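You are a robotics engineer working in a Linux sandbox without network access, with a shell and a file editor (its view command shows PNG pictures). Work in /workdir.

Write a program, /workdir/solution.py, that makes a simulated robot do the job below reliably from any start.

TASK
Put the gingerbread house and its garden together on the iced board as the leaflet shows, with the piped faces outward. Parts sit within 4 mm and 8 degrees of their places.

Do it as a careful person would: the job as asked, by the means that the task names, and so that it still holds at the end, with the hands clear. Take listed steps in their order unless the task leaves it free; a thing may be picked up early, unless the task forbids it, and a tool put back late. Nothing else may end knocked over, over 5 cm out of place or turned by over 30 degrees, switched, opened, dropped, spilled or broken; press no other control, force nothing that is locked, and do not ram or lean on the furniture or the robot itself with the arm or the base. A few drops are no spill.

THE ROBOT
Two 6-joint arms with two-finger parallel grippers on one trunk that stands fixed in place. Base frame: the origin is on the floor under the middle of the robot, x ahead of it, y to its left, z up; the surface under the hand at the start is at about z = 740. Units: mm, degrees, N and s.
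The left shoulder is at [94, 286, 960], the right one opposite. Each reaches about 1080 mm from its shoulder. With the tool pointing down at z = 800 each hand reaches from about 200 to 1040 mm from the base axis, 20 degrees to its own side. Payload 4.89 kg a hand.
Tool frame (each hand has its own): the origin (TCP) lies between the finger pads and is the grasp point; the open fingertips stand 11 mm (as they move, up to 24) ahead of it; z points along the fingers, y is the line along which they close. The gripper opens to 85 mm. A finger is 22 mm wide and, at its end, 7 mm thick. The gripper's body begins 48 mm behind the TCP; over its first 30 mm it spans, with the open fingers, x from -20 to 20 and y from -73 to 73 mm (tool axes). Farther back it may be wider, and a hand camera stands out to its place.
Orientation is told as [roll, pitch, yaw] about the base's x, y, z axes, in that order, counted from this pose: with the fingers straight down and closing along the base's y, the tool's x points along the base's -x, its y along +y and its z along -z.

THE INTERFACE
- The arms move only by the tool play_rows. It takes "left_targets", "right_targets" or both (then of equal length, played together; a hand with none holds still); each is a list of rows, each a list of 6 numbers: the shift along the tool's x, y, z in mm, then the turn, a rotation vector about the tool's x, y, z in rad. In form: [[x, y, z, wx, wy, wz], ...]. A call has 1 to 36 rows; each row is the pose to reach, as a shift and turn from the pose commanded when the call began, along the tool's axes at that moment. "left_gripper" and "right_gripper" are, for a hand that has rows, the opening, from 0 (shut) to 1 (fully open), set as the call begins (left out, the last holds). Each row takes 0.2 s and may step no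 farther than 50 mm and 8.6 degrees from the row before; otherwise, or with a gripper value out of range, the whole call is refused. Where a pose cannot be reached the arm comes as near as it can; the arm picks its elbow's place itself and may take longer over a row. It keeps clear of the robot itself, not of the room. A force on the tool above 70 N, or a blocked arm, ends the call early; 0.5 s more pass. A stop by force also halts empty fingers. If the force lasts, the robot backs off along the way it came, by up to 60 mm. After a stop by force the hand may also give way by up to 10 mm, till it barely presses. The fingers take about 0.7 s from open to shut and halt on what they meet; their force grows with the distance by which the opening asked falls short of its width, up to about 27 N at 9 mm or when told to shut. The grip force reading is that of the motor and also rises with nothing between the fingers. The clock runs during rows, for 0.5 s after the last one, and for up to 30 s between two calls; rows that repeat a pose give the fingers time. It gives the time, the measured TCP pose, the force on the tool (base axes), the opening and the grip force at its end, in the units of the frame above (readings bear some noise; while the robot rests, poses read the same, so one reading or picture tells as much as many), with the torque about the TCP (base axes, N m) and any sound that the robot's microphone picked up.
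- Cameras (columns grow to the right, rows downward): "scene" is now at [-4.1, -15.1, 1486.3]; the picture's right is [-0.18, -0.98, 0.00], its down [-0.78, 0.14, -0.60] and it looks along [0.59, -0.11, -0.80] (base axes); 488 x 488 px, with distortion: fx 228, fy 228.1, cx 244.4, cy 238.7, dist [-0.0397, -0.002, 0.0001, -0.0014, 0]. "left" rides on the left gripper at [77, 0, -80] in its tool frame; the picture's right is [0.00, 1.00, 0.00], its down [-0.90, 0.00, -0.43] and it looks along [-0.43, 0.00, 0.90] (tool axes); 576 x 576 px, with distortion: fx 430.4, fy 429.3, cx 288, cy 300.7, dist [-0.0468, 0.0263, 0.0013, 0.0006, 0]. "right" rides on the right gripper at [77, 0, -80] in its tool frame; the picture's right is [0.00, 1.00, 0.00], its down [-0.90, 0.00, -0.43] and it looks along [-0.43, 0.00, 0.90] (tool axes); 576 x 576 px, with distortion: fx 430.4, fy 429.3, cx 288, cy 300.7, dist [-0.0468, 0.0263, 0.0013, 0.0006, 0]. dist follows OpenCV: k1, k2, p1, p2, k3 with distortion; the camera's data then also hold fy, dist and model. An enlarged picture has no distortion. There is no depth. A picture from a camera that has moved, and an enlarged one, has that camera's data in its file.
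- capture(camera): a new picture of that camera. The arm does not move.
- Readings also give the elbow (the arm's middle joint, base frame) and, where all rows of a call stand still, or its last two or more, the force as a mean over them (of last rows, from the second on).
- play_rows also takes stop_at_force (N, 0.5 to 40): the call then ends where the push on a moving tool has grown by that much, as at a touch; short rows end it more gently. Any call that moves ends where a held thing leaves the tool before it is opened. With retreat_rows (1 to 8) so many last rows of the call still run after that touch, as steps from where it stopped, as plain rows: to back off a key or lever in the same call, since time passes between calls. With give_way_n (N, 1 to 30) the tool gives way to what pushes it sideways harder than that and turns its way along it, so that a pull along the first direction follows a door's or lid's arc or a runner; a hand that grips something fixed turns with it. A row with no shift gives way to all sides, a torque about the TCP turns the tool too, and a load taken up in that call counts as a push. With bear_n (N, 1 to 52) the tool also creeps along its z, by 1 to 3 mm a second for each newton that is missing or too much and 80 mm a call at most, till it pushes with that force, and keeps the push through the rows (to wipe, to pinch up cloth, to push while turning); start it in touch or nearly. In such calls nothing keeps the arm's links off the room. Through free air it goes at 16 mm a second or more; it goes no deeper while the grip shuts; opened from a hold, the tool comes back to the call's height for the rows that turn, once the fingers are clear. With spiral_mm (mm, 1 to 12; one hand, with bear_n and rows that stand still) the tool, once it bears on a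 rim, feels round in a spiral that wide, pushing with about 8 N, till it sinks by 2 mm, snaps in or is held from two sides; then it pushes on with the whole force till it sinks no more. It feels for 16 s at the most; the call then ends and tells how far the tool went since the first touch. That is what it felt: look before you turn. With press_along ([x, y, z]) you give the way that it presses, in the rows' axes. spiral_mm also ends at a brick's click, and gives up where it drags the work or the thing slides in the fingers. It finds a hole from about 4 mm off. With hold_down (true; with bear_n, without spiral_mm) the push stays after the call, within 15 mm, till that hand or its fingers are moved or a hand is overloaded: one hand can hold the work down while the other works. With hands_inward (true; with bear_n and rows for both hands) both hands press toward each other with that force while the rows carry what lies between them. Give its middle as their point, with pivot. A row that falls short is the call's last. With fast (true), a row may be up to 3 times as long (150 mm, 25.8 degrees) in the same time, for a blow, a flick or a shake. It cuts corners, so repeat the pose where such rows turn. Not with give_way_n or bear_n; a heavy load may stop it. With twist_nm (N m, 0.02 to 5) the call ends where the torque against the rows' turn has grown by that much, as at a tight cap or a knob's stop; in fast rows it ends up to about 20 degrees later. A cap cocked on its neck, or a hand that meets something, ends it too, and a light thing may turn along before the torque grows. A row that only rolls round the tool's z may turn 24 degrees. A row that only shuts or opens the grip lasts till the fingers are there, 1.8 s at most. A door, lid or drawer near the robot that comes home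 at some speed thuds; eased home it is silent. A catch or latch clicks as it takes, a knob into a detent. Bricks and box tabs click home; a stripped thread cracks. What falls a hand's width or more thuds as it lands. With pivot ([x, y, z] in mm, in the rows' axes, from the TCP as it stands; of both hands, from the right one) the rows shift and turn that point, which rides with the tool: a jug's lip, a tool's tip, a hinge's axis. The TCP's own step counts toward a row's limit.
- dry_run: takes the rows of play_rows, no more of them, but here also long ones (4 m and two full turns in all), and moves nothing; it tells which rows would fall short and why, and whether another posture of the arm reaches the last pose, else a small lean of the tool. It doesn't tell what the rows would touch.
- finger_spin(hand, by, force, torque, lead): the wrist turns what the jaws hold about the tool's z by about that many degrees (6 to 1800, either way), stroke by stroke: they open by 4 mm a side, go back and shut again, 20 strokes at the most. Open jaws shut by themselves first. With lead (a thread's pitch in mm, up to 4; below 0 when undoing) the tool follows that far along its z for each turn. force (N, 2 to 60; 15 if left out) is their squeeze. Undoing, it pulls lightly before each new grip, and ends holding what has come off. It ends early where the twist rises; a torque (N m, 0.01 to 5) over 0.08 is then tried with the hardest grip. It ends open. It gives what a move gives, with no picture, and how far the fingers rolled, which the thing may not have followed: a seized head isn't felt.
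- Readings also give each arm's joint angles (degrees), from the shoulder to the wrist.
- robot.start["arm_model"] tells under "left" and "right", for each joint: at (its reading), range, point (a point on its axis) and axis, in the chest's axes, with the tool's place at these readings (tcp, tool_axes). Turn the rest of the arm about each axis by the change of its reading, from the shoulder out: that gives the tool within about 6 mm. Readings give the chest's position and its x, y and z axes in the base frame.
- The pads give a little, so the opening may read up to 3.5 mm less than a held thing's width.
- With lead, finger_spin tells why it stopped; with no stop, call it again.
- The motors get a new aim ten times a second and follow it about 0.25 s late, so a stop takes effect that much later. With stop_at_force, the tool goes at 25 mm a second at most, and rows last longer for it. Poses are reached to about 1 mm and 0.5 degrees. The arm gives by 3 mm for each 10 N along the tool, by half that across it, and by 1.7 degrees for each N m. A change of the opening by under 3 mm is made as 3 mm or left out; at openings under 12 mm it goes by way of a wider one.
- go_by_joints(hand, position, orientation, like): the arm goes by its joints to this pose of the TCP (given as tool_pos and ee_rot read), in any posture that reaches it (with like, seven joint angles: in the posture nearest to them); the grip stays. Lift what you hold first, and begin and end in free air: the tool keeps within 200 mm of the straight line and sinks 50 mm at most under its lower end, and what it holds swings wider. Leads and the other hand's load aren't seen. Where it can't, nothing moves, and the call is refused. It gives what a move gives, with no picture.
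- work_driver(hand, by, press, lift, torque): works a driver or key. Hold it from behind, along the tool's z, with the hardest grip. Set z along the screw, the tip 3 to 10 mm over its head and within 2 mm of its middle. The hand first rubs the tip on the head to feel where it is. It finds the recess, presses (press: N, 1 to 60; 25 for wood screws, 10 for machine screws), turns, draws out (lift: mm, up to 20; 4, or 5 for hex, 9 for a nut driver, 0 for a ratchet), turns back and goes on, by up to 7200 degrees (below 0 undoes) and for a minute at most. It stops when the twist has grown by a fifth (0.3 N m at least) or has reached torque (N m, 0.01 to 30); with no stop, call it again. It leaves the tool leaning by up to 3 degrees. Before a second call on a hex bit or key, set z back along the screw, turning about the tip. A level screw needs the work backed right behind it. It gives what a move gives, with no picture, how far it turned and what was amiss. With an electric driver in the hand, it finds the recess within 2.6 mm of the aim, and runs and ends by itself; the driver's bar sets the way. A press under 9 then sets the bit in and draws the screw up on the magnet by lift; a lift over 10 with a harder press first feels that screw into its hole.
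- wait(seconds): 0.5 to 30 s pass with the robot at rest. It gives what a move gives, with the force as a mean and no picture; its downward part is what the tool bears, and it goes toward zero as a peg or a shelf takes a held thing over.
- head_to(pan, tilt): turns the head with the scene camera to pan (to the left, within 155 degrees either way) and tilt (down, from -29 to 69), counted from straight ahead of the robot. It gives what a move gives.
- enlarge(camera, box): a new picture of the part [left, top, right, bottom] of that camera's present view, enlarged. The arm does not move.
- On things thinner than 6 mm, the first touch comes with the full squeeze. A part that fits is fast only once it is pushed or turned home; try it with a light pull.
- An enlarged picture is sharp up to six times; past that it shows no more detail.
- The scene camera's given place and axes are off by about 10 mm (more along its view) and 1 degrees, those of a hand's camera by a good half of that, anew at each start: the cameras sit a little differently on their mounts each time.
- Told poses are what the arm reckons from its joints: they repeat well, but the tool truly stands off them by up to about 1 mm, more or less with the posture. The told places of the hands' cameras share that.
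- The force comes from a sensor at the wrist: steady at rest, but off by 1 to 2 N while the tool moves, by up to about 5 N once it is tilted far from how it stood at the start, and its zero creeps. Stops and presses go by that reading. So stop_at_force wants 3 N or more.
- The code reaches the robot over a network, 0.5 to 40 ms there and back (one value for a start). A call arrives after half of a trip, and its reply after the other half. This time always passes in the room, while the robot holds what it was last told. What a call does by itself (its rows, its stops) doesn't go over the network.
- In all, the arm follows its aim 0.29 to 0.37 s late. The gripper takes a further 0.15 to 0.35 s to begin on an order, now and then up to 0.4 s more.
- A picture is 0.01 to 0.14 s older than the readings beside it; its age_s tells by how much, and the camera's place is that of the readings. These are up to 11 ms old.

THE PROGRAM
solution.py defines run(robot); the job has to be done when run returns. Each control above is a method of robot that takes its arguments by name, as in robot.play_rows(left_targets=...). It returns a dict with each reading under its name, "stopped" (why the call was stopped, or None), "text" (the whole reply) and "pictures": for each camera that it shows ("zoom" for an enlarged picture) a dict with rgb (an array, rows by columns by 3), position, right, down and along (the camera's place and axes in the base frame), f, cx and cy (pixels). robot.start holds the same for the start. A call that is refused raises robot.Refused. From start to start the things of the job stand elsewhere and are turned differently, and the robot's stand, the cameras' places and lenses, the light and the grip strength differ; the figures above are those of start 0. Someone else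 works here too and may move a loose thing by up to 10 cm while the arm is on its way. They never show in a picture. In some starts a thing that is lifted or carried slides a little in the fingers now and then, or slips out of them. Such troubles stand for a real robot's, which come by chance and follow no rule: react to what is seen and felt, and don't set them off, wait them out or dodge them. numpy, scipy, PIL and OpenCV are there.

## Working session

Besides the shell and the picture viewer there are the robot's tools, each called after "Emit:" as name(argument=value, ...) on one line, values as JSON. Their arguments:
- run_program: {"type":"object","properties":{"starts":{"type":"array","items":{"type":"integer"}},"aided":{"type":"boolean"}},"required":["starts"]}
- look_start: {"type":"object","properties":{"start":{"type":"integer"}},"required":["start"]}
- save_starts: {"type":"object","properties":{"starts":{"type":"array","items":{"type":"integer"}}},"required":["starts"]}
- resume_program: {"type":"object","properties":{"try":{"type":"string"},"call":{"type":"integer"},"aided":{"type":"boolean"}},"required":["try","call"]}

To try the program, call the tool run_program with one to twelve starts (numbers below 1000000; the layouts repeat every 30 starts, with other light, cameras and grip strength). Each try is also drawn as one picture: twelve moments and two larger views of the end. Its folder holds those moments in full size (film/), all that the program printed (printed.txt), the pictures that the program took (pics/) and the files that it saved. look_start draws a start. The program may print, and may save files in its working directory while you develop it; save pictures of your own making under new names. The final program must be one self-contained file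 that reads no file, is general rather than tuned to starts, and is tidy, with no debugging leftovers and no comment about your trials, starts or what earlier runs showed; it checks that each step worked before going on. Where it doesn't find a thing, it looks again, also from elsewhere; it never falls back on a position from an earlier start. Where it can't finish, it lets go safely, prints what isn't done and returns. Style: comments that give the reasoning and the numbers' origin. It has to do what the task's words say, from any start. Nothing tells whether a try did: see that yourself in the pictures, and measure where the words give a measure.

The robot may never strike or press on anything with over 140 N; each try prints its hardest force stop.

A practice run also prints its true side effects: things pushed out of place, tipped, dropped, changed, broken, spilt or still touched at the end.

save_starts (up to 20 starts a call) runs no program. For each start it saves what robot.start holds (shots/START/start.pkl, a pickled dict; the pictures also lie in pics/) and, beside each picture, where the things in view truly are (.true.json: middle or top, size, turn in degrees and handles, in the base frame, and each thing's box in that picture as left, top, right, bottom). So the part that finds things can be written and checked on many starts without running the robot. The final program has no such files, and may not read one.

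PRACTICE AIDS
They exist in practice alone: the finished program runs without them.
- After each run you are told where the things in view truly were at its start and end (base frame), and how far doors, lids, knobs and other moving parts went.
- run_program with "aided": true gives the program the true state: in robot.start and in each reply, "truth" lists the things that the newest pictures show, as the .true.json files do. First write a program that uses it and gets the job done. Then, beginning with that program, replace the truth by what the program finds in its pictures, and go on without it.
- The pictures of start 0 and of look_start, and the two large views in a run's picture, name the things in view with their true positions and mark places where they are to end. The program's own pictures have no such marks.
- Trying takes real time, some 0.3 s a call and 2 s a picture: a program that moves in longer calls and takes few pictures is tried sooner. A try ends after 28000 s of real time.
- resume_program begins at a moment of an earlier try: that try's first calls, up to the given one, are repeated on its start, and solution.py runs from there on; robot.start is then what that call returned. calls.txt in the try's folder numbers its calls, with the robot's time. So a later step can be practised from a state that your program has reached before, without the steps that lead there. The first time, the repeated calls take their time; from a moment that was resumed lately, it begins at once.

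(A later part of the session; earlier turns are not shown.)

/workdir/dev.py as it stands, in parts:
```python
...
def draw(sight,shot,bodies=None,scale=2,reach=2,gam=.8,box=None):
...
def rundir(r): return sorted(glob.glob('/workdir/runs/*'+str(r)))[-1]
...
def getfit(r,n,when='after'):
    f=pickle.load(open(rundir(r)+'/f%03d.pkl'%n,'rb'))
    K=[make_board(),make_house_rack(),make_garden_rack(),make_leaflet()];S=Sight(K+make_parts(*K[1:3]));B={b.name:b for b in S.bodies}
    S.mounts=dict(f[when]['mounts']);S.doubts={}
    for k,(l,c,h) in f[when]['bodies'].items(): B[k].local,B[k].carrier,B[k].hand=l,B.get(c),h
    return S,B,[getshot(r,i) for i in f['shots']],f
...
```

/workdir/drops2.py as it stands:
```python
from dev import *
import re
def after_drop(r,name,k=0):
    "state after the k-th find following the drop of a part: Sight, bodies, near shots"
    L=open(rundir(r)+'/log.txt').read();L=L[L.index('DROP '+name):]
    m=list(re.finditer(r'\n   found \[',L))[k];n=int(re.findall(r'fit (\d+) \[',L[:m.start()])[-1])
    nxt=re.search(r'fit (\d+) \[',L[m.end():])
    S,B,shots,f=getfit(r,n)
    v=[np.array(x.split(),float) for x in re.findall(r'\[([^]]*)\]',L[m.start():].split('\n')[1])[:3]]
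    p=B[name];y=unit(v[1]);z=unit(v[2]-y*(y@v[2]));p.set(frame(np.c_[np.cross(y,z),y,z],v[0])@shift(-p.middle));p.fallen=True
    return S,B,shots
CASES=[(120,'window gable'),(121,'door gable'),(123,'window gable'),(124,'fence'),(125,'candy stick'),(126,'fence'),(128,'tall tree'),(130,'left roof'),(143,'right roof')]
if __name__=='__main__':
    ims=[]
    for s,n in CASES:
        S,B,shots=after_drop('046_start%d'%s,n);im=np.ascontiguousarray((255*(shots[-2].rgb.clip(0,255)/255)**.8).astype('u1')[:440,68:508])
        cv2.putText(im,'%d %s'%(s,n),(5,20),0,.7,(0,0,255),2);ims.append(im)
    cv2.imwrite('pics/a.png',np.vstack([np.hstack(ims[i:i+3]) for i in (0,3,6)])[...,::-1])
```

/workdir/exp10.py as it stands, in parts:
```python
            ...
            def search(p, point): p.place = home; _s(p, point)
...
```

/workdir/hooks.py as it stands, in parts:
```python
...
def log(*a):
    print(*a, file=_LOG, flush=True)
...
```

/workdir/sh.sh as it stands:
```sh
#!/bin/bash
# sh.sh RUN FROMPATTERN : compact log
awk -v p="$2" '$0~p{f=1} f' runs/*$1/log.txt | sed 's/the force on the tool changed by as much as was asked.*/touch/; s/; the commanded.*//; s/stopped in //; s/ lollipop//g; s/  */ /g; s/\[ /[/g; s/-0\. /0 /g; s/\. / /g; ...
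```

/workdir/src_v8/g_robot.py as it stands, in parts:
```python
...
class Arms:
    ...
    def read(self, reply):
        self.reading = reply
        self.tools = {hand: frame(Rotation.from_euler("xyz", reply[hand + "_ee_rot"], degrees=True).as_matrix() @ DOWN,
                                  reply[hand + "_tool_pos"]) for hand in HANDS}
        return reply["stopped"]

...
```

```bash
cd /workdir; for d in runs/047_start*; do echo "== $d"; grep -E "^DROP|^RESULT|RESCUE|MISHAP|handed" $d/log.txt | grep -v "forced slip" | sed -E 's/ +/ /g; s/row [0-9]+ //; s/\[[^]]*\]//; s/RESULT [a-z ]+ (ok|FAILED).*/-> \1/; s/take call ([0-9]+) [a-z ]+/\1/; s/MISHAP call [0-9]+ the ((window|door) gable )?/!/; s/RESCUE //; s/[(),\x27]//g; s/\/-1//' | uniq | awk '/^DROP/{printf "\n"} {printf "%s; ", $0}' | cut -c1-300; echo; done | grep -v '^$'
```

```text
== runs/047_start150
DROP door gable call 83 ; 111left w7 slant 0 tilt 32;  handed right 6.8 3.5; -> ok; 
DROP window gable call 235 ; 263right w14 slant 90 tilt 0; !arm stopped: stopped in right hand: the held thing left the tool; the commanded pose is now the measured one; 304right w14 slant 90 tilt 5;  handed left 6.8 4.7;  handed right 6.8 2.9; !has slid in the fingers;  handed left 6.8 3.3;  handed
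== runs/047_start151
DROP door gable call 83 ; -> ok; 
DROP window gable call 163 ; 190right w14 slant 90 tilt 0; !or its seat isnt where it should be; !arm stopped: stopped in right hand: the held thing left the tool; the commanded pose is now the measured one; -> FAILED; 
== runs/047_start153
DROP door gable call 81 ; 109right w14 slant 90 tilt 14;  handed left 6.0 31.4;  handed right 6.5 6.5; -> ok; 
DROP window gable call 214 ; 242right w14 slant 90 tilt 12;  handed left 6.0 32.6;  handed right 6.0 6.4; -> ok; 
DROP fence call 353 ; -> ok; 
== runs/047_start154
DROP door gable call 83 ; 110right w14 slant 90 tilt 12;  handed left 6.8 7.5;  handed right 6.8 8.6; -> ok; !isnt where it was; -> ok; 
DROP fence call 294 ; !fence cant be brought to its place; -> FAILED; 
== runs/047_start156
-> ok; 
DROP window gable call 118 ; 145right w14 slant 90 tilt 5;  handed left 5.5 6.5;  handed right 5.5 5.8; -> ok; 242left w7 slant 15 tilt 15; 
DROP fence call 263 ; 292left w56 slant 90 tilt 2;  handed right 6.8 5.3; -> ok; 
== runs/047_start158
DROP door gable call 94 ; -> ok; 
DROP window gable call 172 ; 200right w14 slant 90 tilt 5;  handed left 6.8 5.4;  handed right 6.8 3.9; -> ok; 
DROP fence call 349 ; -> ok; 
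== runs/047_start161
DROP door gable call 82 ; !is nowhere to be seen; -> FAILED; !isnt where it was; 315right w7 slant 0 tilt 21; !isnt where it was; !fingers met something on their way to the window gable; !isnt where it was; 492right w7 slant 0 tilt 40; !isnt where it was; !fingers met something on their way to the w
DROP fence call 575 ; 601left w7 slant 0 tilt 29;  handed right 5.6 3.8; -> ok; 
== runs/047_start162
DROP door gable call 82 ; -> ok; 
DROP window gable call 171 ; 198right w14 slant 90 tilt 0;  handed left 6.8 5.6;  handed right 6.8 6.2; -> ok; 
DROP fence call 312 ; !fence cant be brought to its place; -> FAILED; 
```

```bash
cd /workdir && export OMP_NUM_THREADS=1; grep -h -A7 "RESCUE w14" runs/047*/log.txt | grep -E "RESCUE|jaws|fit .*gable" | sed -E 's/take call [0-9]+.*tilt/T/; s/ +/ /g; s/fit [0-9]+ \[[0-9, ]+\] (door|window) gable//; s/; (house|board|max).*//' | awk '/^T/{printf "\n"} {printf "%s;", $0}' | cut -c1-220; echo; ./sh.sh 047_start150 "take call 304" 130 | grep -v -E "^ f[0-9]+ s[0-9]+ *$" | grep -E -v "^ f" | head -30; ./sh.sh 047_start151 "take call 190" 130 | head -16;  ./sh.sh 047_start161 "DROP door" 130 | grep -E "door gable|found" | head -24
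```

```text
T 0/-1');  [ 0.2 -0.1 -0.2 -0.1 0.1 -0.5] 0.93; jaws 11.7 -> 13.6, 3.1 N;
T 5/-1');  [ 0.1 0.1 0.3 0. 0.1 -0.3] 0.91; jaws 11.7 -> 13.6, 4.1 N;  [-1.8 2.9 0.5 -1.8 -0.1 3.4] 0.81;  [-2.1 2.9 0.2 -2.4 -0.2 3.6] 0.69;  [0.1 0. 0.1 0.4 0.2 0.2] 0.81;
T 0/-1');  [-0.6 0.1 0.4 0.1 0.1 0. ] 0.97; jaws 11.7 -> 13.6, 3.4 N;  [-0.2 3.8 -0.7 1.7 0.4 -0.5] 0.15;  [ 1.9 8.2 -3.8 -0.3 -1.3 -2.9] 0.10;  [-0.3 -1. 0.3 -0.9 0.5 -0.1] 0.14;
T 14/-1');  [-1.3 -1.1 -0.2 -0. -0. 0.4] 0.92; jaws 11.7 -> 13.3, 6.6 N;  [ 0.4 -0.3 0.1 0.3 -0.1 0.2] 0.75;  [0.3 0.4 0.4 1. 0. 1. ] 0.50;  [ 0.2 -0.6 -0.2 -0.8 -0.2 -0.7] 0.73;
T 12/-1');  [-1. -0.2 -0.1 0.3 -0. -0.5] 0.93; jaws 11.7 -> 13.3, 9.3 N;  [-0.2 -0.7 1.8 -0.9 -1.4 -1.1] 0.80;  [-0.5 -0.3 1.6 -1. -1.3 -1.1] 0.77;  [ 0.2 -0.6 0.1 0. -0.2 -0.2] 0.80;
T 12/-1');  [ 0.3 0.6 0.4 0.1 -0.1 0. ] 0.84; jaws 11.7 -> 13.2, 5.9 N;  [-2.9 -3.8 -2.7 0.5 0.1 1.6] 0.80;  [-4.8 -1.2 -0.8 -0.4 0.5 1.5] 0.65;  [ 1.1 -1.9 -1.3 0.8 -0.2 0.2] 0.80;
T 5/-1');  [0.3 0.8 0.1 0. 0.1 0. ] 0.93; jaws 11.7 -> 13.1, 5.3 N;  [ 0.8 0.2 -0.4 -0.4 -0.5 -0.8] 0.90;  [ 2. 0.3 -1.3 0.5 -0.7 -0.8] 0.39;  [-0.8 -0.1 0.7 -1. -0. -0. ] 0.87;
T 5/-1');  [-0.2 0.8 0.3 0.1 -0. 0.3] 0.86; jaws 11.7 -> 14.0, 4.4 N;  [ 1. 2.3 -0.1 -3.7 0.5 -1. ] 0.28;  [ 3.6 6.1 -1.2 -6.4 -0.1 -10.1] 0.20;  [-1.6 2.2 2.3 0.7 0.2 -1. ] 0.69;
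T 0/-1');  [-0.1 0. 0.6 0.3 0.1 0.2] 0.83; jaws 11.7 -> 13.5, 3.8 N;  [-1.7 -0. -0.5 0.2 0.5 -0.4] 0.74;  [-1.7 0.2 -0.3 0.1 0.5 -0.2] 0.70;  [-0.3 -0.5 -0.1 0.2 -0.1 -0.2] 0.77;

take call 304 window gable ('right', 'RESCUE w14 slant 90', 'tilt 5/-1')
 jaws 11.7 -> 13.6, 4.1 N
hand_over call 317 window gable
 jaws 5.0 -> 6.8, 5.1 N
 handed left 6.8 4.7
plan call 344 window gable 
 cost inf moves 0
hand_over call 344 window gable
 jaws 5.0 -> 6.8, 3.2 N
 handed right 6.8 2.9
plan call 371 window gable 
 cost 0.3 moves 1
put call 371 window gable ('right', 'last', 'tilt 45/45') window gable
 STOP call 386 row 5 (right hand): touch
 STOP call 397 row 4 (right hand): touch
feel_in call 397 right
 STOP call 398 row 5 (right hand): it sank and bears again, or is held from two sides
 row 5 (right hand): it sank and bears again, or is held from two sides
 STOP call 409 row 5 (right hand): touch
feel_in call 409 right
 STOP call 410 row 5 (right hand): it sank and bears again, or is held from two sides
 row 5 (right hand): it sank and bears again, or is held from two sides
MISHAP call 417 the window gable has slid in the fingers
plan call 419 window gable 
 cost inf moves 0
hand_over call 419 window gable
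 jaws 5.0 -> 6.8, 2.9 N
 handed left 6.8 3.3
plan call 446 window gable 
 cost inf moves 0
take call 190 window gable ('right', 'RESCUE w14 slant 90', 'tilt 0/-1')
 f33 s65 window gable [-0.6 0.1 0.4 0.1 0.1 0 ] 0.97; house rack [0.3 -0.9 -0.1 0 0 0.5] 0.98;
 jaws 11.7 -> 13.6, 3.4 N
hand_over call 203 window gable
 f34 s68 window gable [-0.2 3.8 -0.7 1.7 0.4 -0.5] 0.15;
 f35 s68 window gable [1.9 8.2 -3.8 -0.3 -1.3 -2.9] 0.10;
 f36 s68 window gable [-0.3 -1 0.3 -0.9 0.5 -0.1] 0.14;
MISHAP call 206 the window gable or its seat isn't where it should be
search call 207 window gable 
 STOP call 208 row 4 (right hand): the held thing left the tool
MISHAP call 208 the arm stopped: row 4 (right hand): the held thing left the tool
RESULT window gable FAILED the arm stopped: row 4 (right hand): the held thing left the tool
 STOP call 212 row 13 (right hand): touch
real 500s
DROP door gable row 5 call 82 [761.9 -307.9 1024.6]
search call 85 door gable 
find call 99 door gable 
 f13 s27 door gable [-4.6 -1.6 -1.3 -1.5 0 0.9] 0.11;
 f14 s27 door gable [0.5 0.4 -4 -0.2 -2.8 -0.7] 0.09;
 f15 s27 door gable [-2.3 -0.9 -1.2 -0.2 2.1 -0.6] 0.08;
 f16 s27 door gable [-3.3 0.4 -0.6 0.5 4.1 -0.7] 0.08;
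 f17 s27 door gable [2 2.9 1.2 1.9 -3.2 0.3] 0.12;
 found False
find call 116 door gable 
 f18 s27 door gable [-6.2 6.3 3 3.5 2.1 0.4] 0.13;
 f19 s27 door gable [1.2 0.5 -2.5 -1.2 0.2 0.7] 0.10;
 f20 s27 door gable [-2.5 -1.4 2.7 -0.7 2.2 1 ] 0.10;
 f21 s27 door gable [2.7 -2.2 1.7 -1 -3.6 0.5] 0.13;
 f22 s27 door gable [2.2 -4.1 -2.6 -3.8 -2.1 -1.4] 0.04;
 found False
find call 139 door gable 
 f27 s27 door gable [-2.9 2.7 -0.8 1.5 3.1 2.9] 0.16;
 f28 s27 door gable [1.5 -2.3 3.9 -0.4 -1.2 -2.8] 0.11;
 f29 s27 door gable [2.5 -3.6 -0.7 -3 -2.1 2 ] 0.35;
 f30 s27 door gable [-1.1 1.5 -0.1 2.3 2.6 1.7] 0.20;
 f31 s27 door gable [1.7 0.6 1.2 -0.4 -1 -1.9] 0.14;
 found False
find call 156 door gable 
```

```bash
cd /workdir && export OMP_NUM_THREADS=1; cat > t.py <<'E'
from drops2 import *
ims=[]
def add(shot,txt):
    im=np.ascontiguousarray(cv2.resize((255*(shot.rgb.clip(0,255)/255)**.8).astype('u1'),(420,420),interpolation=cv2.INTER_AREA));cv2.putText(im,txt,(5,20),0,.7,(0,0,255),2);ims.append(im)
for s in (154,162): add(after_drop('047_start%d'%s,'fence')[2][-2],str(s))
L=open(rundir('047_start161')+'/log.txt').read();n=int(re.search(r'fit (\d+) \[[^]]*\] door gable',L[L.index('DROP door'):]).group(1));add(getfit('047_start161',n)[2][-2],'161')
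L=open(rundir('047_start151')+'/log.txt').read();n=int(re.search(r'fit (\d+) \[',L[L.rindex('hand_over'):]).group(1))
for sh in getfit('047_start151',n)[2]: add(sh,'151')
cv2.imwrite('pics/a.png',np.vstack([np.hstack(ims[i:i+3]) for i in (0,3)])[...,::-1])
E
python3 t.py
```

```text
(no output)
```

View /workdir/pics/a.png

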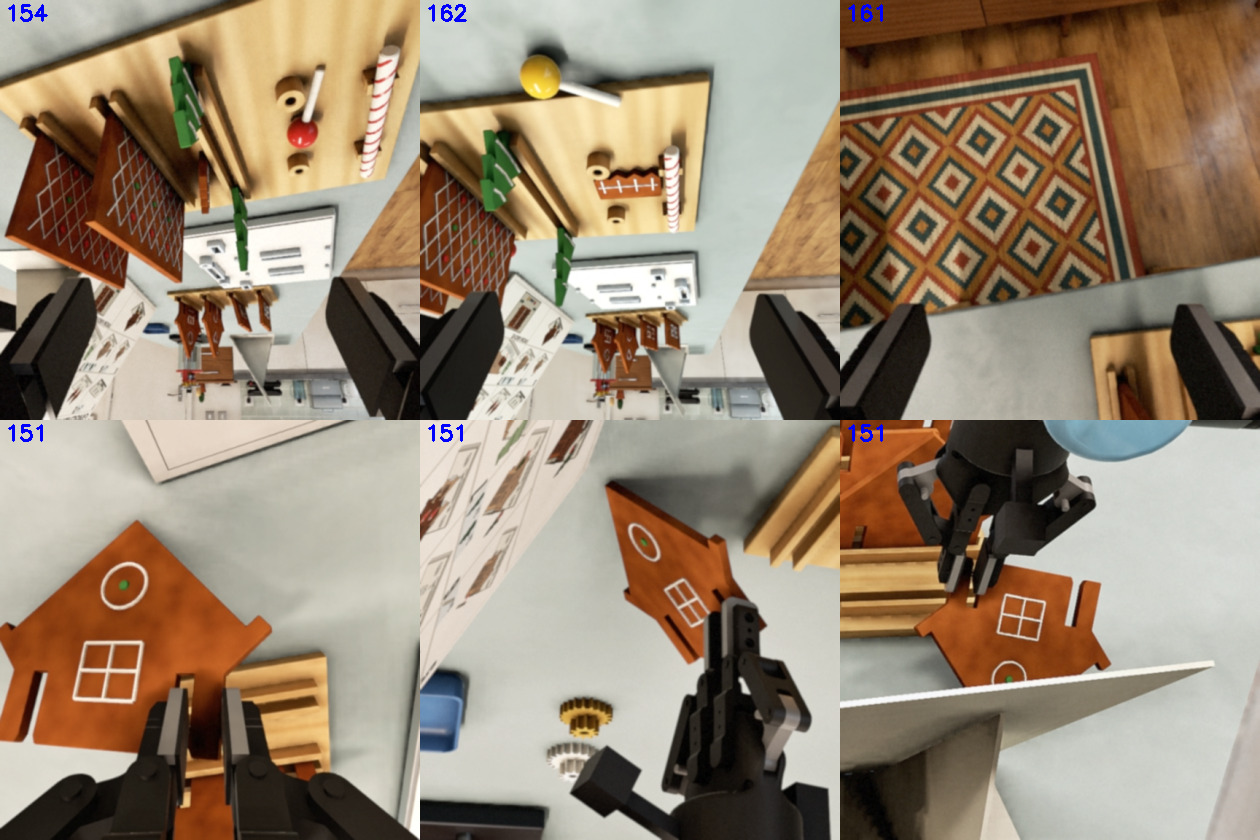

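```bash
cd /workdir && export OMP_NUM_THREADS=1; ./sh.sh 047_start150 "put call 371" 130 | grep -E "^ f|MISHAP|put|STOP" | head -16; cat > t.py <<'E'
from drops2 import *
L=open(rundir('047_start150')+'/log.txt').read();n=int(re.findall(r'fit (\d+) \[',L[L.index('put call 371'):L.index('feel_in call 397')])[-1])
S,B,shots,f=getfit('047_start150',n)
cv2.imwrite('pics/a.png',np.hstack([cv2.resize(draw(S,s,[B['window gable'],B['house rack']],1),(440,440)) for s in shots])[...,::-1])
E
python3 t.py
```

```text
put call 371 window gable ('right', 'last', 'tilt 45/45') window gable
 f82 s128 window gable [-1 -0.9 2 -0.4 0.8 0.2] 0.95; house rack [1.2 -0.3 0.1 0 0 0 ] 0.88;
 f83 s131 window gable [0.6 -0.2 0 0 0 0.2] 0.82; house rack [0.6 -0.6 -0.2 0 0 -0.1] 0.89;
 f84 s131 window gable [-2 -0.4 -1.2 -0.1 0.2 0.2] 0.78;
 f85 s131 window gable [1.8 0.2 1.1 0 -0.1 -0.1] 0.91; house rack [0.3 -0.5 -0.2 0 0 -0.1] 0.87;
 STOP call 386 row 5 (right hand): touch
 f86 s134 window gable [-0.7 -0.1 3.1 -0.1 0 0 ] 0.89; house rack [0.2 -0.2 -0.3 0 0 0 ] 0.88;
 f87 s134 window gable [-2.3 -0.4 2.7 -0.1 0.2 0.3] 0.77;
 f88 s134 window gable [1.3 0.2 0.9 0 -0.1 -0.2] 0.90; house rack [0.1 -0.1 -0.3 0 0 0 ] 0.87;
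 f89 s137 window gable [1.2 0 1.1 0 0.1 0 ] 0.76; house rack [0.4 -0.1 -0.2 0 0 0 ] 0.86;
 f90 s137 window gable [-1.5 -0.3 -0.2 0 0.4 0.2] 0.78;
 f91 s137 window gable [1.7 0.2 1.7 0 0.2 -0.1] 0.79; house rack [0.3 -0.1 -0.1 0 0 0 ] 0.86;
 STOP call 397 row 4 (right hand): touch
 STOP call 398 row 5 (right hand): it sank and bears again, or is held from two sides
 f92 s140 window gable [-1.4 0.4 2.2 -0.1 0.9 -0.5] 0.42; house rack [-0.1 -0.1 -0.1 0 0 0 ] 0.87;
 f93 s140 window gable [-0.8 -0.4 20.9 0 -2.2 0.3] 0.87;
```

View /workdir/pics/a.png

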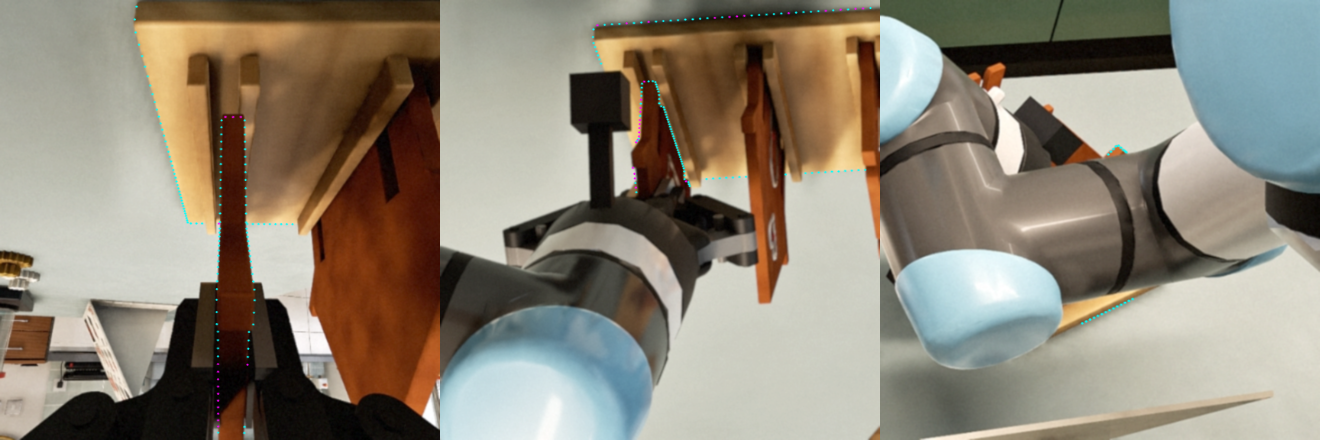

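```bash
cd /workdir && ls && wc -l src/*.py && cat build.py
```

```text
boardfit.py
build.py
cal0.pkl
cal0.py
cal1.pkl
cal1.py
cal2.py
cal3.pkl
cal3.py
cal3_14_12.pkl
cal3_15_14.pkl
cal3_16_12.pkl
cal3_16_15.pkl
cal4.py
cal5.py
dev.py
diag.py
drops.py
drops2.py
e1.py
ed.py
exp1.py
exp10.py
exp11.py
exp1b.py
exp2.py
exp3.py
exp4.py
exp5.py
exp6.py
exp7.py
exp8.py
exp9.py
found0.pkl
found1.pkl
geofit.py
h1.pkl
h2.pkl
hooks.py
leaf.py
lib0.py
log.txt
mont.py
o1.txt
o2.txt
pics
planall.py
planf.py
planr.py
rect.py
runs
sh.sh
shots
smoke.py
sol_033.py
solution.py
src
src_v1
src_v2
src_v3
src_v4
src_v5
src_v6
src_v7
src_v8
start0
t.py
tab.py
tb.py
te.py
te2.py
tf.py
th.py
th2.py
tl.py
tn.py
tp.py
tr.py
tt.py
tw.py
v1.py
vf.py
vm.py
   168 src/a_geom.py
   203 src/b_model.py
   180 src/c_vision.py
   157 src/d_arm.py
   403 src/e_plan.py
   278 src/f_find.py
    95 src/g_robot.py
   281 src/h_cell.py
   338 src/i_job.py
  2103 total
import sys,glob
fs=sorted(glob.glob('/workdir/src/*.py'))
args=sys.argv[1:]
if args and args[0].startswith('-'):
    fs=[f for f in fs if f.split('/')[-1][0]<=args[0][1]];args=args[1:]
open('/workdir/solution.py','w').write(''.join(open(f).read() for f in fs+args))
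```

```bash
cd /workdir && cat src/i_job.py
```

```text
# --------------------------------------------------------------------- the job

TOUCH = 4.5  # N; above the force reading's error, and below what makes a biscuit slide in a light grip


class Job(Cell):
    """Takes the parts to their places, and mends what goes wrong on the way."""

    def __init__(self, robot):
        super().__init__(robot)
        self.shunned = []

    def measure(self, shots, part):
        """Refine the pose of a part at rest and of the stands near it; tells whether it was seen there."""
        stands = [body for body in self.kit[:3] if body.distance(apply(inv(body.pose), part.pose[None, :3, 3]))[0] < 90]
        return self.fit(shots, part, stands, FALLEN if part.fallen else RESTING.get(part.kind, SLOTTED))[part] > 0.5

    def feels(self, hand, grasp):
        """Empty jaws rest without force at the opening asked; jaws that have hardly closed hold something else."""
        return self.arms.squeeze(hand) > 0.35 and self.arms.width(hand) < grasp.opening - 4.5

    def holds(self, part):
        """Whether a part is still in the hand. The light grip on a lollipop is lost in the noise, so that is looked at."""
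        if part.kind == "lollipop":
            return fit_lollipop(self.sight, [self.arms.shoot(part.hand)], part, {}, 5) > 0.4
        self.arms.wait(1.5)  # till the jaws have closed on nothing, if the part is gone
        return self.feels(part.hand, part.grasp)

    def grip(self, part, hand, grasp):
        """Grip no harder than is needed, by asking only a little less than the part's width.

        The jaws may drive all the way to what is asked. A biscuit stands 2.5 mm of that, a lollipop less.
        """
        first, less, enough = (1.5, 0.85, 0.9) if part.kind == "lollipop" else (2.0, 1.6, 2.0)
        self.arms.jaws(hand, grasp.width - first)
        for _ in range(3):
            if self.arms.squeeze(hand) < enough:
                felt = self.arms.width(hand)
                self.arms.jaws(hand, grasp.width + 4)  # they can't make a change of under 3 mm
                self.arms.jaws(hand, max(felt - less, grasp.width - 2.5))
        return self.feels(hand, grasp)

    def withdraw(self, hand, grasp, distance=BACK):
        self.arms.jaws(hand, grasp.opening)
        self.arms.must(self.arms.line(hand, self.arms.tools[hand] @ shift(0, 0, -distance), 6))

    def set_down(self, part):
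        """Lower a held part onto the table, at a bare spot if there is a way to one, and let it go."""
        hand, axes = part.hand, self.arms.tools[part.hand][:3, :3]
        any(self.reach(hand, frame(axes, spot + Z * 200)) for spot in open_spots(self.kit))
        self.arms.line(hand, frame(axes, (*self.arms.tools[hand][:2, 3], TABLE + 10)), 5, stop_at_force=TOUCH)
        part.set(self.whereabouts(part))
        self.withdraw(hand, part.grasp)

    def tip_up(self, part, hand):
        """Raise a biscuit's rim on the lower finger till it is in line with the pads, or they would lever it apart."""
        tool, pose = self.arms.tools[hand], part.pose
        corners, rim = apply(pose, part.corners), apply(tool, (0, 0, 12))
        foot = corners[np.argmax(corners @ tool[:3, 2])]
        swing = to_step(turn_between(pose[:3, 1] * np.sign(pose[:3, 1] @ tool[:3, 1]), tool[:3, 1]))
        arc = [shift(foot) @ from_step(swing * k / 6) @ shift(-foot) for k in range(1, 7)]
        if apply(arc[-1], rim)[2] > rim[2] + 3:
            self.arms.must(self.arms.play(hand, [shift(apply(step, rim) - rim) @ tool for step in arc]))
            part.set(arc[-1] @ pose)

    def seize(self, part, hand, grasp, tool):
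        """Move in on a part along the fingers, and grip it with the tool at a pose."""
        arms, start = self.arms, self.arms.tools[hand]
        arms.must(arms.line(hand, tool @ shift(0, 0, -40)))
        if arms.line(hand, tool, 5, stop_at_force=TOUCH):
            if gap(arms.tools[hand], tool)[0] > 2.5:
                arms.line(hand, start, 6)
                raise Lost(f"the fingers met something on their way to the {part.name}")
            tool = arms.tools[hand] @ shift(0, 0, -1.5)  # it was only the ground under the part
        arms.settle(hand, tool)
        if part.fallen and grasp.width == 7:
            self.tip_up(part, hand)
        if not self.grip(part, hand, grasp):
            self.withdraw(hand, grasp, gap(start, tool)[0])
            raise Lost(f"the fingers didn't get the {part.name}")
        held = inv(arms.tools[hand]) @ self.whereabouts(part)
        pivot = np.zeros(3) if part.kind == "lollipop" else apply(inv(held), (0, 0, 12)) * (1, 0, 1)
        if grasp.width == 7:  # the pads turn a biscuit's faces into line with them
            part.thin(arms.width(hand))
            held = held @ shift(pivot) @ turn_between(Y, held[1, :3] * np.sign(held[1, 1])) @ shift(-pivot)
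        part.set(shift(0, -apply(held, pivot)[1], 0) @ held, hand=hand, pivot=pivot)  # and the jaws centre it
        part.grasp, part.fallen = grasp, False

    def take(self, part, move):
        """Go to a part, look at it once more, grip it and lift it free."""
        hand, grasp, arms = move.hand, move.grasp, self.arms
        part.set(move.take.pose, part.carrier, pivot=part.middle * part.fallen)
        arms.jaws(hand, grasp.opening)
        self.travel(hand, part.pose @ grasp.tool @ shift(0, 0, -BACK))
        if not self.measure(self.look(hand, apply(part.pose, part.middle)), part):
            raise Lost(f"the {part.name} isn't where it was")
        if part.astray(part.pose, move.take.pose) > 2:
            raise Mishap(f"the {part.name} lies differently")
        # On a lollipop, only the ball's place matters to the fingers.
        pose = frame(move.take.pose[:3, :3], part.pose[:3, 3]) if part.kind == "lollipop" else part.pose
        self.seize(part, hand, grasp, pose @ grasp.tool)
        tool = arms.tools[hand]
        arms.must(arms.play(hand, polyline([tool, *(shift(v) @ tool for v in move.take.way)], 8)))
        if part.kind == "lollipop" and not lolls(part, move.put.pose):  # its stick is harder to see over the board
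            self.sight_in(part, hand)

    def hand_over(self, part):
        """Pass a biscuit to the other hand, which takes it in a grasp that will serve to set it in."""
        giver, taker, held = part.hand, OTHER[part.hand], part.grasp
        self.watch(taker, self.whereabouts(part)[:3, 3])
        self.sight_in(part, giver)
        for offer, grasp in itertools.islice(handovers(part, giver, part.hold(), self.obstacles()), 12):
            self.arms.jaws(taker, grasp.opening)
            if self.reach(giver, offer) and self.reach(taker, offer @ part.pose @ grasp.tool @ shift(0, 0, -2 * BACK)):
                break
        else:
            raise Mishap(f"the hands can't meet at the {part.name}")
        for back in (BACK, 0):  # it may have swung on the way; the nearer look is the surer one
            self.sight_in(part, taker)
            tool = self.whereabouts(part) @ grasp.tool
            if gripper(held.opening).distance(apply(inv(self.arms.tools[giver]) @ tool, skin(gripper(grasp.opening)))).min() < 1:
                raise Mishap(f"the {part.name} has slid in the fingers")
            if back:
                self.arms.must(self.arms.line(taker, tool @ shift(0, 0, -back)))
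        self.seize(part, taker, grasp, tool)
        self.withdraw(giver, held, 2 * BACK)

    def sight_in(self, part, hand, stand=None, point=None):
        """Look at a held part, mainly from one hand, and at the stand that it is to go on; refine the poses of both."""
        if part.kind != "lollipop" and not self.feels(part.hand, part.grasp):
            raise Lost(f"the {part.name} has slipped out")
        shots = self.look(hand, point if stand else apply(self.whereabouts(part), part.middle), 60 + part.radius * 0.7)
        start, stands = part.local, [stand] if stand else []
        across = np.abs(start[1, :3])  # between the pads it can only slide along them, and turn about this axis
        snug = (*2 - 1.3 * across, *0.6 + across)
        shares = self.fit(shots, part, stands, snug)
        if shares[part] < 0.9 and part.kind != "lollipop":  # perhaps it has slid a long way
            near, part.local = part.local, start
            self.sight.fit(shots, [part], {part: (*12 - 11.5 * across, *0.5 + 4 * across)}, (60, 40, 25, 16, 9))
            others = self.fit(shots, part, stands, snug)
            if others[part] > shares[part] + 0.08:
                shares = others
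            else:
                part.local = near
        if shares.pop(part) < 0.35 or max(shares.values(), default=1) < 0.5:
            raise Lost(f"the {part.name} or its seat isn't where it should be")

    def lay(self, part, move, seat):
        """Lay a held lollipop on its side. It settles by itself, so only the fingers have to be in the right place."""
        tool = seat.pose @ part.grasp.tool
        self.travel(move.hand, shift(move.put.way[-1]) @ tool)
        self.arms.line(move.hand, tool, 2.5, stop_at_force=TOUCH)
        part.set(seat.pose, seat.carrier)
        self.withdraw(move.hand, part.grasp)

    def put(self, part, move, seat):
        """Carry a held part to a seat, set it in by sight and touch, and let it go."""
        hand, arms, way = move.hand, self.arms, move.put.way
        stand, lollipop = seat.carrier, part.kind == "lollipop"
        short = Z * (9 if lollipop else 0)  # a stick is checked 5 mm into its hole, while most of it can be seen

        def tool(offset=np.zeros(3)):
            return shift(offset) @ seat.pose @ inv(part.pose)

        def look():
            self.sight_in(part, hand, stand, apply(seat.pose, part.middle) + way[0] / 2)

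        def seated():
            foot = Z * part.corners[:, 2].min()
            off = apply(self.whereabouts(part), foot) - apply(seat.pose, foot) - short
            return off[2] < 2.5 and np.linalg.norm(off[:2]) < 5

        def mind_room():
            distance, angle = gap(part.hold().tool, move.grasp.tool)
            now = move.put._replace(pose=seat.pose)
            if (distance > 4 or angle > 5) and np.isinf(crowding(hand, part.hold(), now, self.obstacles())):
                raise Mishap(f"the {part.name} has slid in the fingers")

        def approach(offsets):
            mind_room()
            if len(offsets) > 1:
                arms.must(arms.play(hand, polyline([arms.tools[hand], *map(tool, offsets)], 8)))
            arms.settle(hand, tool(offsets[-1]))

        def back_out(offsets):
            now = arms.tools[hand]
            ends = [shift(*v[:2], max(tool(v)[2, 3] - now[2, 3], 0)) @ now for v in offsets]
            arms.play(hand, polyline([now, *ends], 8))

        mind_room()
        self.travel(hand, tool(way[-1]))
        self.peer(part, tool(way[0]))
        look()
        try:
            approach(way[::-1])
            for attempt in range(5):
                # Feeling round would turn a lollipop in the fingers, so it is tried a little to each side instead.
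                aside = heading(90 * attempt) * (1.4 if lollipop and attempt else 0)
                look()
                approach([way[0] + aside])
                if arms.line(hand, tool(short + aside), 2.5, stop_at_force=3 if lollipop else TOUCH):
                    if attempt and not lollipop and not seated():
                        arms.feel_in(hand)
                look()  # so lightly held, it may have given way unfelt
                if seated():
                    break
                back_out(way[:1])
            else:
                raise Mishap(f"the {part.name} doesn't go into its seat")
        except Mishap:
            back_out(way)
            raise
        if lollipop:
            arms.line(hand, shift(0, 0, tool()[2, 3] - arms.tools[hand][2, 3]) @ arms.tools[hand], 2.5, stop_at_force=TOUCH)
        part.set(self.board.pose @ part.place if move.last else seat.pose, stand)  # once let go, it sinks home
        self.withdraw(hand, part.grasp)

    def astray(self, part):
        if part.hand or part.pose is None or self.board.pose is None:
            return np.inf
        place = self.board.pose @ part.place
        if part.kind == "lollipop":  # it leans in the play of its hole, and nowhere else could its ball stand so high
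            return np.linalg.norm((part.pose - place)[:3, 3] / (8, 8, 3))
        return part.astray(part.pose, place)

    def check(self, part, shots, last=True):
        """Measure a part that has been let go, and from further sides if there is any doubt."""
        start = part.local
        if self.measure(shots, part) and (not last or self.astray(part) < 0.75):
            return
        part.local = start
        if not self.measure(self.circle(apply(part.pose, part.middle)) + shots, part):
            raise Lost(f"the {part.name} isn't where it was let go")

    def plan(self, part, others, at_first=None):
        spares = spare_rests(part, self.racks, others + (at_first or []), open_spots(self.kit))
        return plan_moves(part, final_seats(part, self.board.pose @ part.place), spares, others, self.shunned, at_first)

    def make(self, part, move):
        """Make a move. After a mishap, find out how things stand, so that the next move can be planned from there."""
        hand, at, lost = move.hand, self.whereabouts(part) if part.hand else move.take.pose, False
        seat = part.double(None)
        if move.put:  # it follows its stand whenever that is measured anew
            seat.set(move.put.pose, self.stand_under(move.put.pose))
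        try:
            if not part.hand:
                self.watch(OTHER[hand], at[:3, 3])
                self.take(part, move)
            if move.put:
                at = seat.pose
                self.watch(OTHER[hand], at[:3, 3])
                (self.lay if lolls(part, at) else self.put)(part, move, seat)
                self.check(part, self.look(hand, apply(part.pose, part.middle)), move.last)
            else:
                self.hand_over(part)
        except Mishap as mishap:
            print(f"Trying again, as {mishap}.")
            self.shunned.append((hand, at @ move.grasp.tool))
            lost = isinstance(mishap, Lost)
        hand = part.hand or hand
        self.watch(OTHER[hand], at[:3, 3])
        if part.hand and not self.holds(part):
            part.set(self.whereabouts(part))
            self.withdraw(hand, part.grasp)
            lost = True
        if lost:
            self.search(part, self.arms.tools[hand][:3, 3])

    def clear_lollipops(self):
        """Move a lollipop to a spare rest beforehand, if the house will stand in the way of taking it."""
        for i, part in enumerate(self.parts):
            built = [other.double(self.board.pose @ other.place) for other in self.parts[:i]]
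            built += self.kit + self.parts[i + 1:]
            for _ in range(4 if part.kind == "lollipop" else 0):
                late = np.inf if part.hand else self.plan(part, built)[0]
                early, moves = self.plan(part, built, self.obstacles(part)) if late > 25 else (np.inf, [])
                if early + 3 >= late:
                    break
                self.make(part, moves[0])
            if part.hand:
                raise Mishap(f"there is no rest for the {part.name}")

    def bring(self, part):
        """Bring a part to its place, in as many moves as that takes."""
        allowed = 0.8  # a part that is only just within the limits is set in anew, but only once
        for _ in range(12):
            others = self.obstacles(part)
            moves = self.plan(part, others)[1] or plan_rescue(part, others, self.shunned)
            if moves:
                self.make(part, moves[0])
            elif part.hand:  # it sits so badly in the fingers that it has to be taken afresh
                self.set_down(part)
                self.search(part, part.pose[:3, 3])
            else:
                break
            if self.astray(part) < allowed:
                break
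            allowed = 1 if self.astray(part) < 2 else allowed
        if self.astray(part) > 2:  # if it is only a little off, the next parts can still follow
            raise Mishap(f"the {part.name} can't be brought to its place")

    def inspect(self):
        """Look the finished work over, and set in anew what a later step has upset. The house itself is interlocked."""
        point = apply(self.board.pose, (0, -30, 60))
        shots = self.circle(point, 360)
        for part in self.parts[4:]:
            try:
                self.check(part, shots)
            except Lost:
                self.search(part, point)
            if self.astray(part) >= 1 and part.kind != "roof":
                self.bring(part)

    def build(self):
        self.survey()
        self.clear_lollipops()
        for part in self.parts:
            self.bring(part)
        self.inspect()

    def leave(self, hand):
        """Take a hand up and away, without what it may still hold."""
        if self.load(hand):
            self.set_down(self.load(hand))
        self.watch(hand, AMID)


def run(robot):
    job = Job(robot)
    for step in (job.build, *(functools.partial(job.leave, hand) for hand in HANDS)):
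        try:
            step()
        except (Mishap, robot.Refused) as trouble:
            print(f"Stopped, as {trouble}.")
    missing = [part.name for part in job.parts if job.astray(part) >= 1]
    print("Not in place: " + ", ".join(missing) + "." if missing else "The house and its garden are together.")
```

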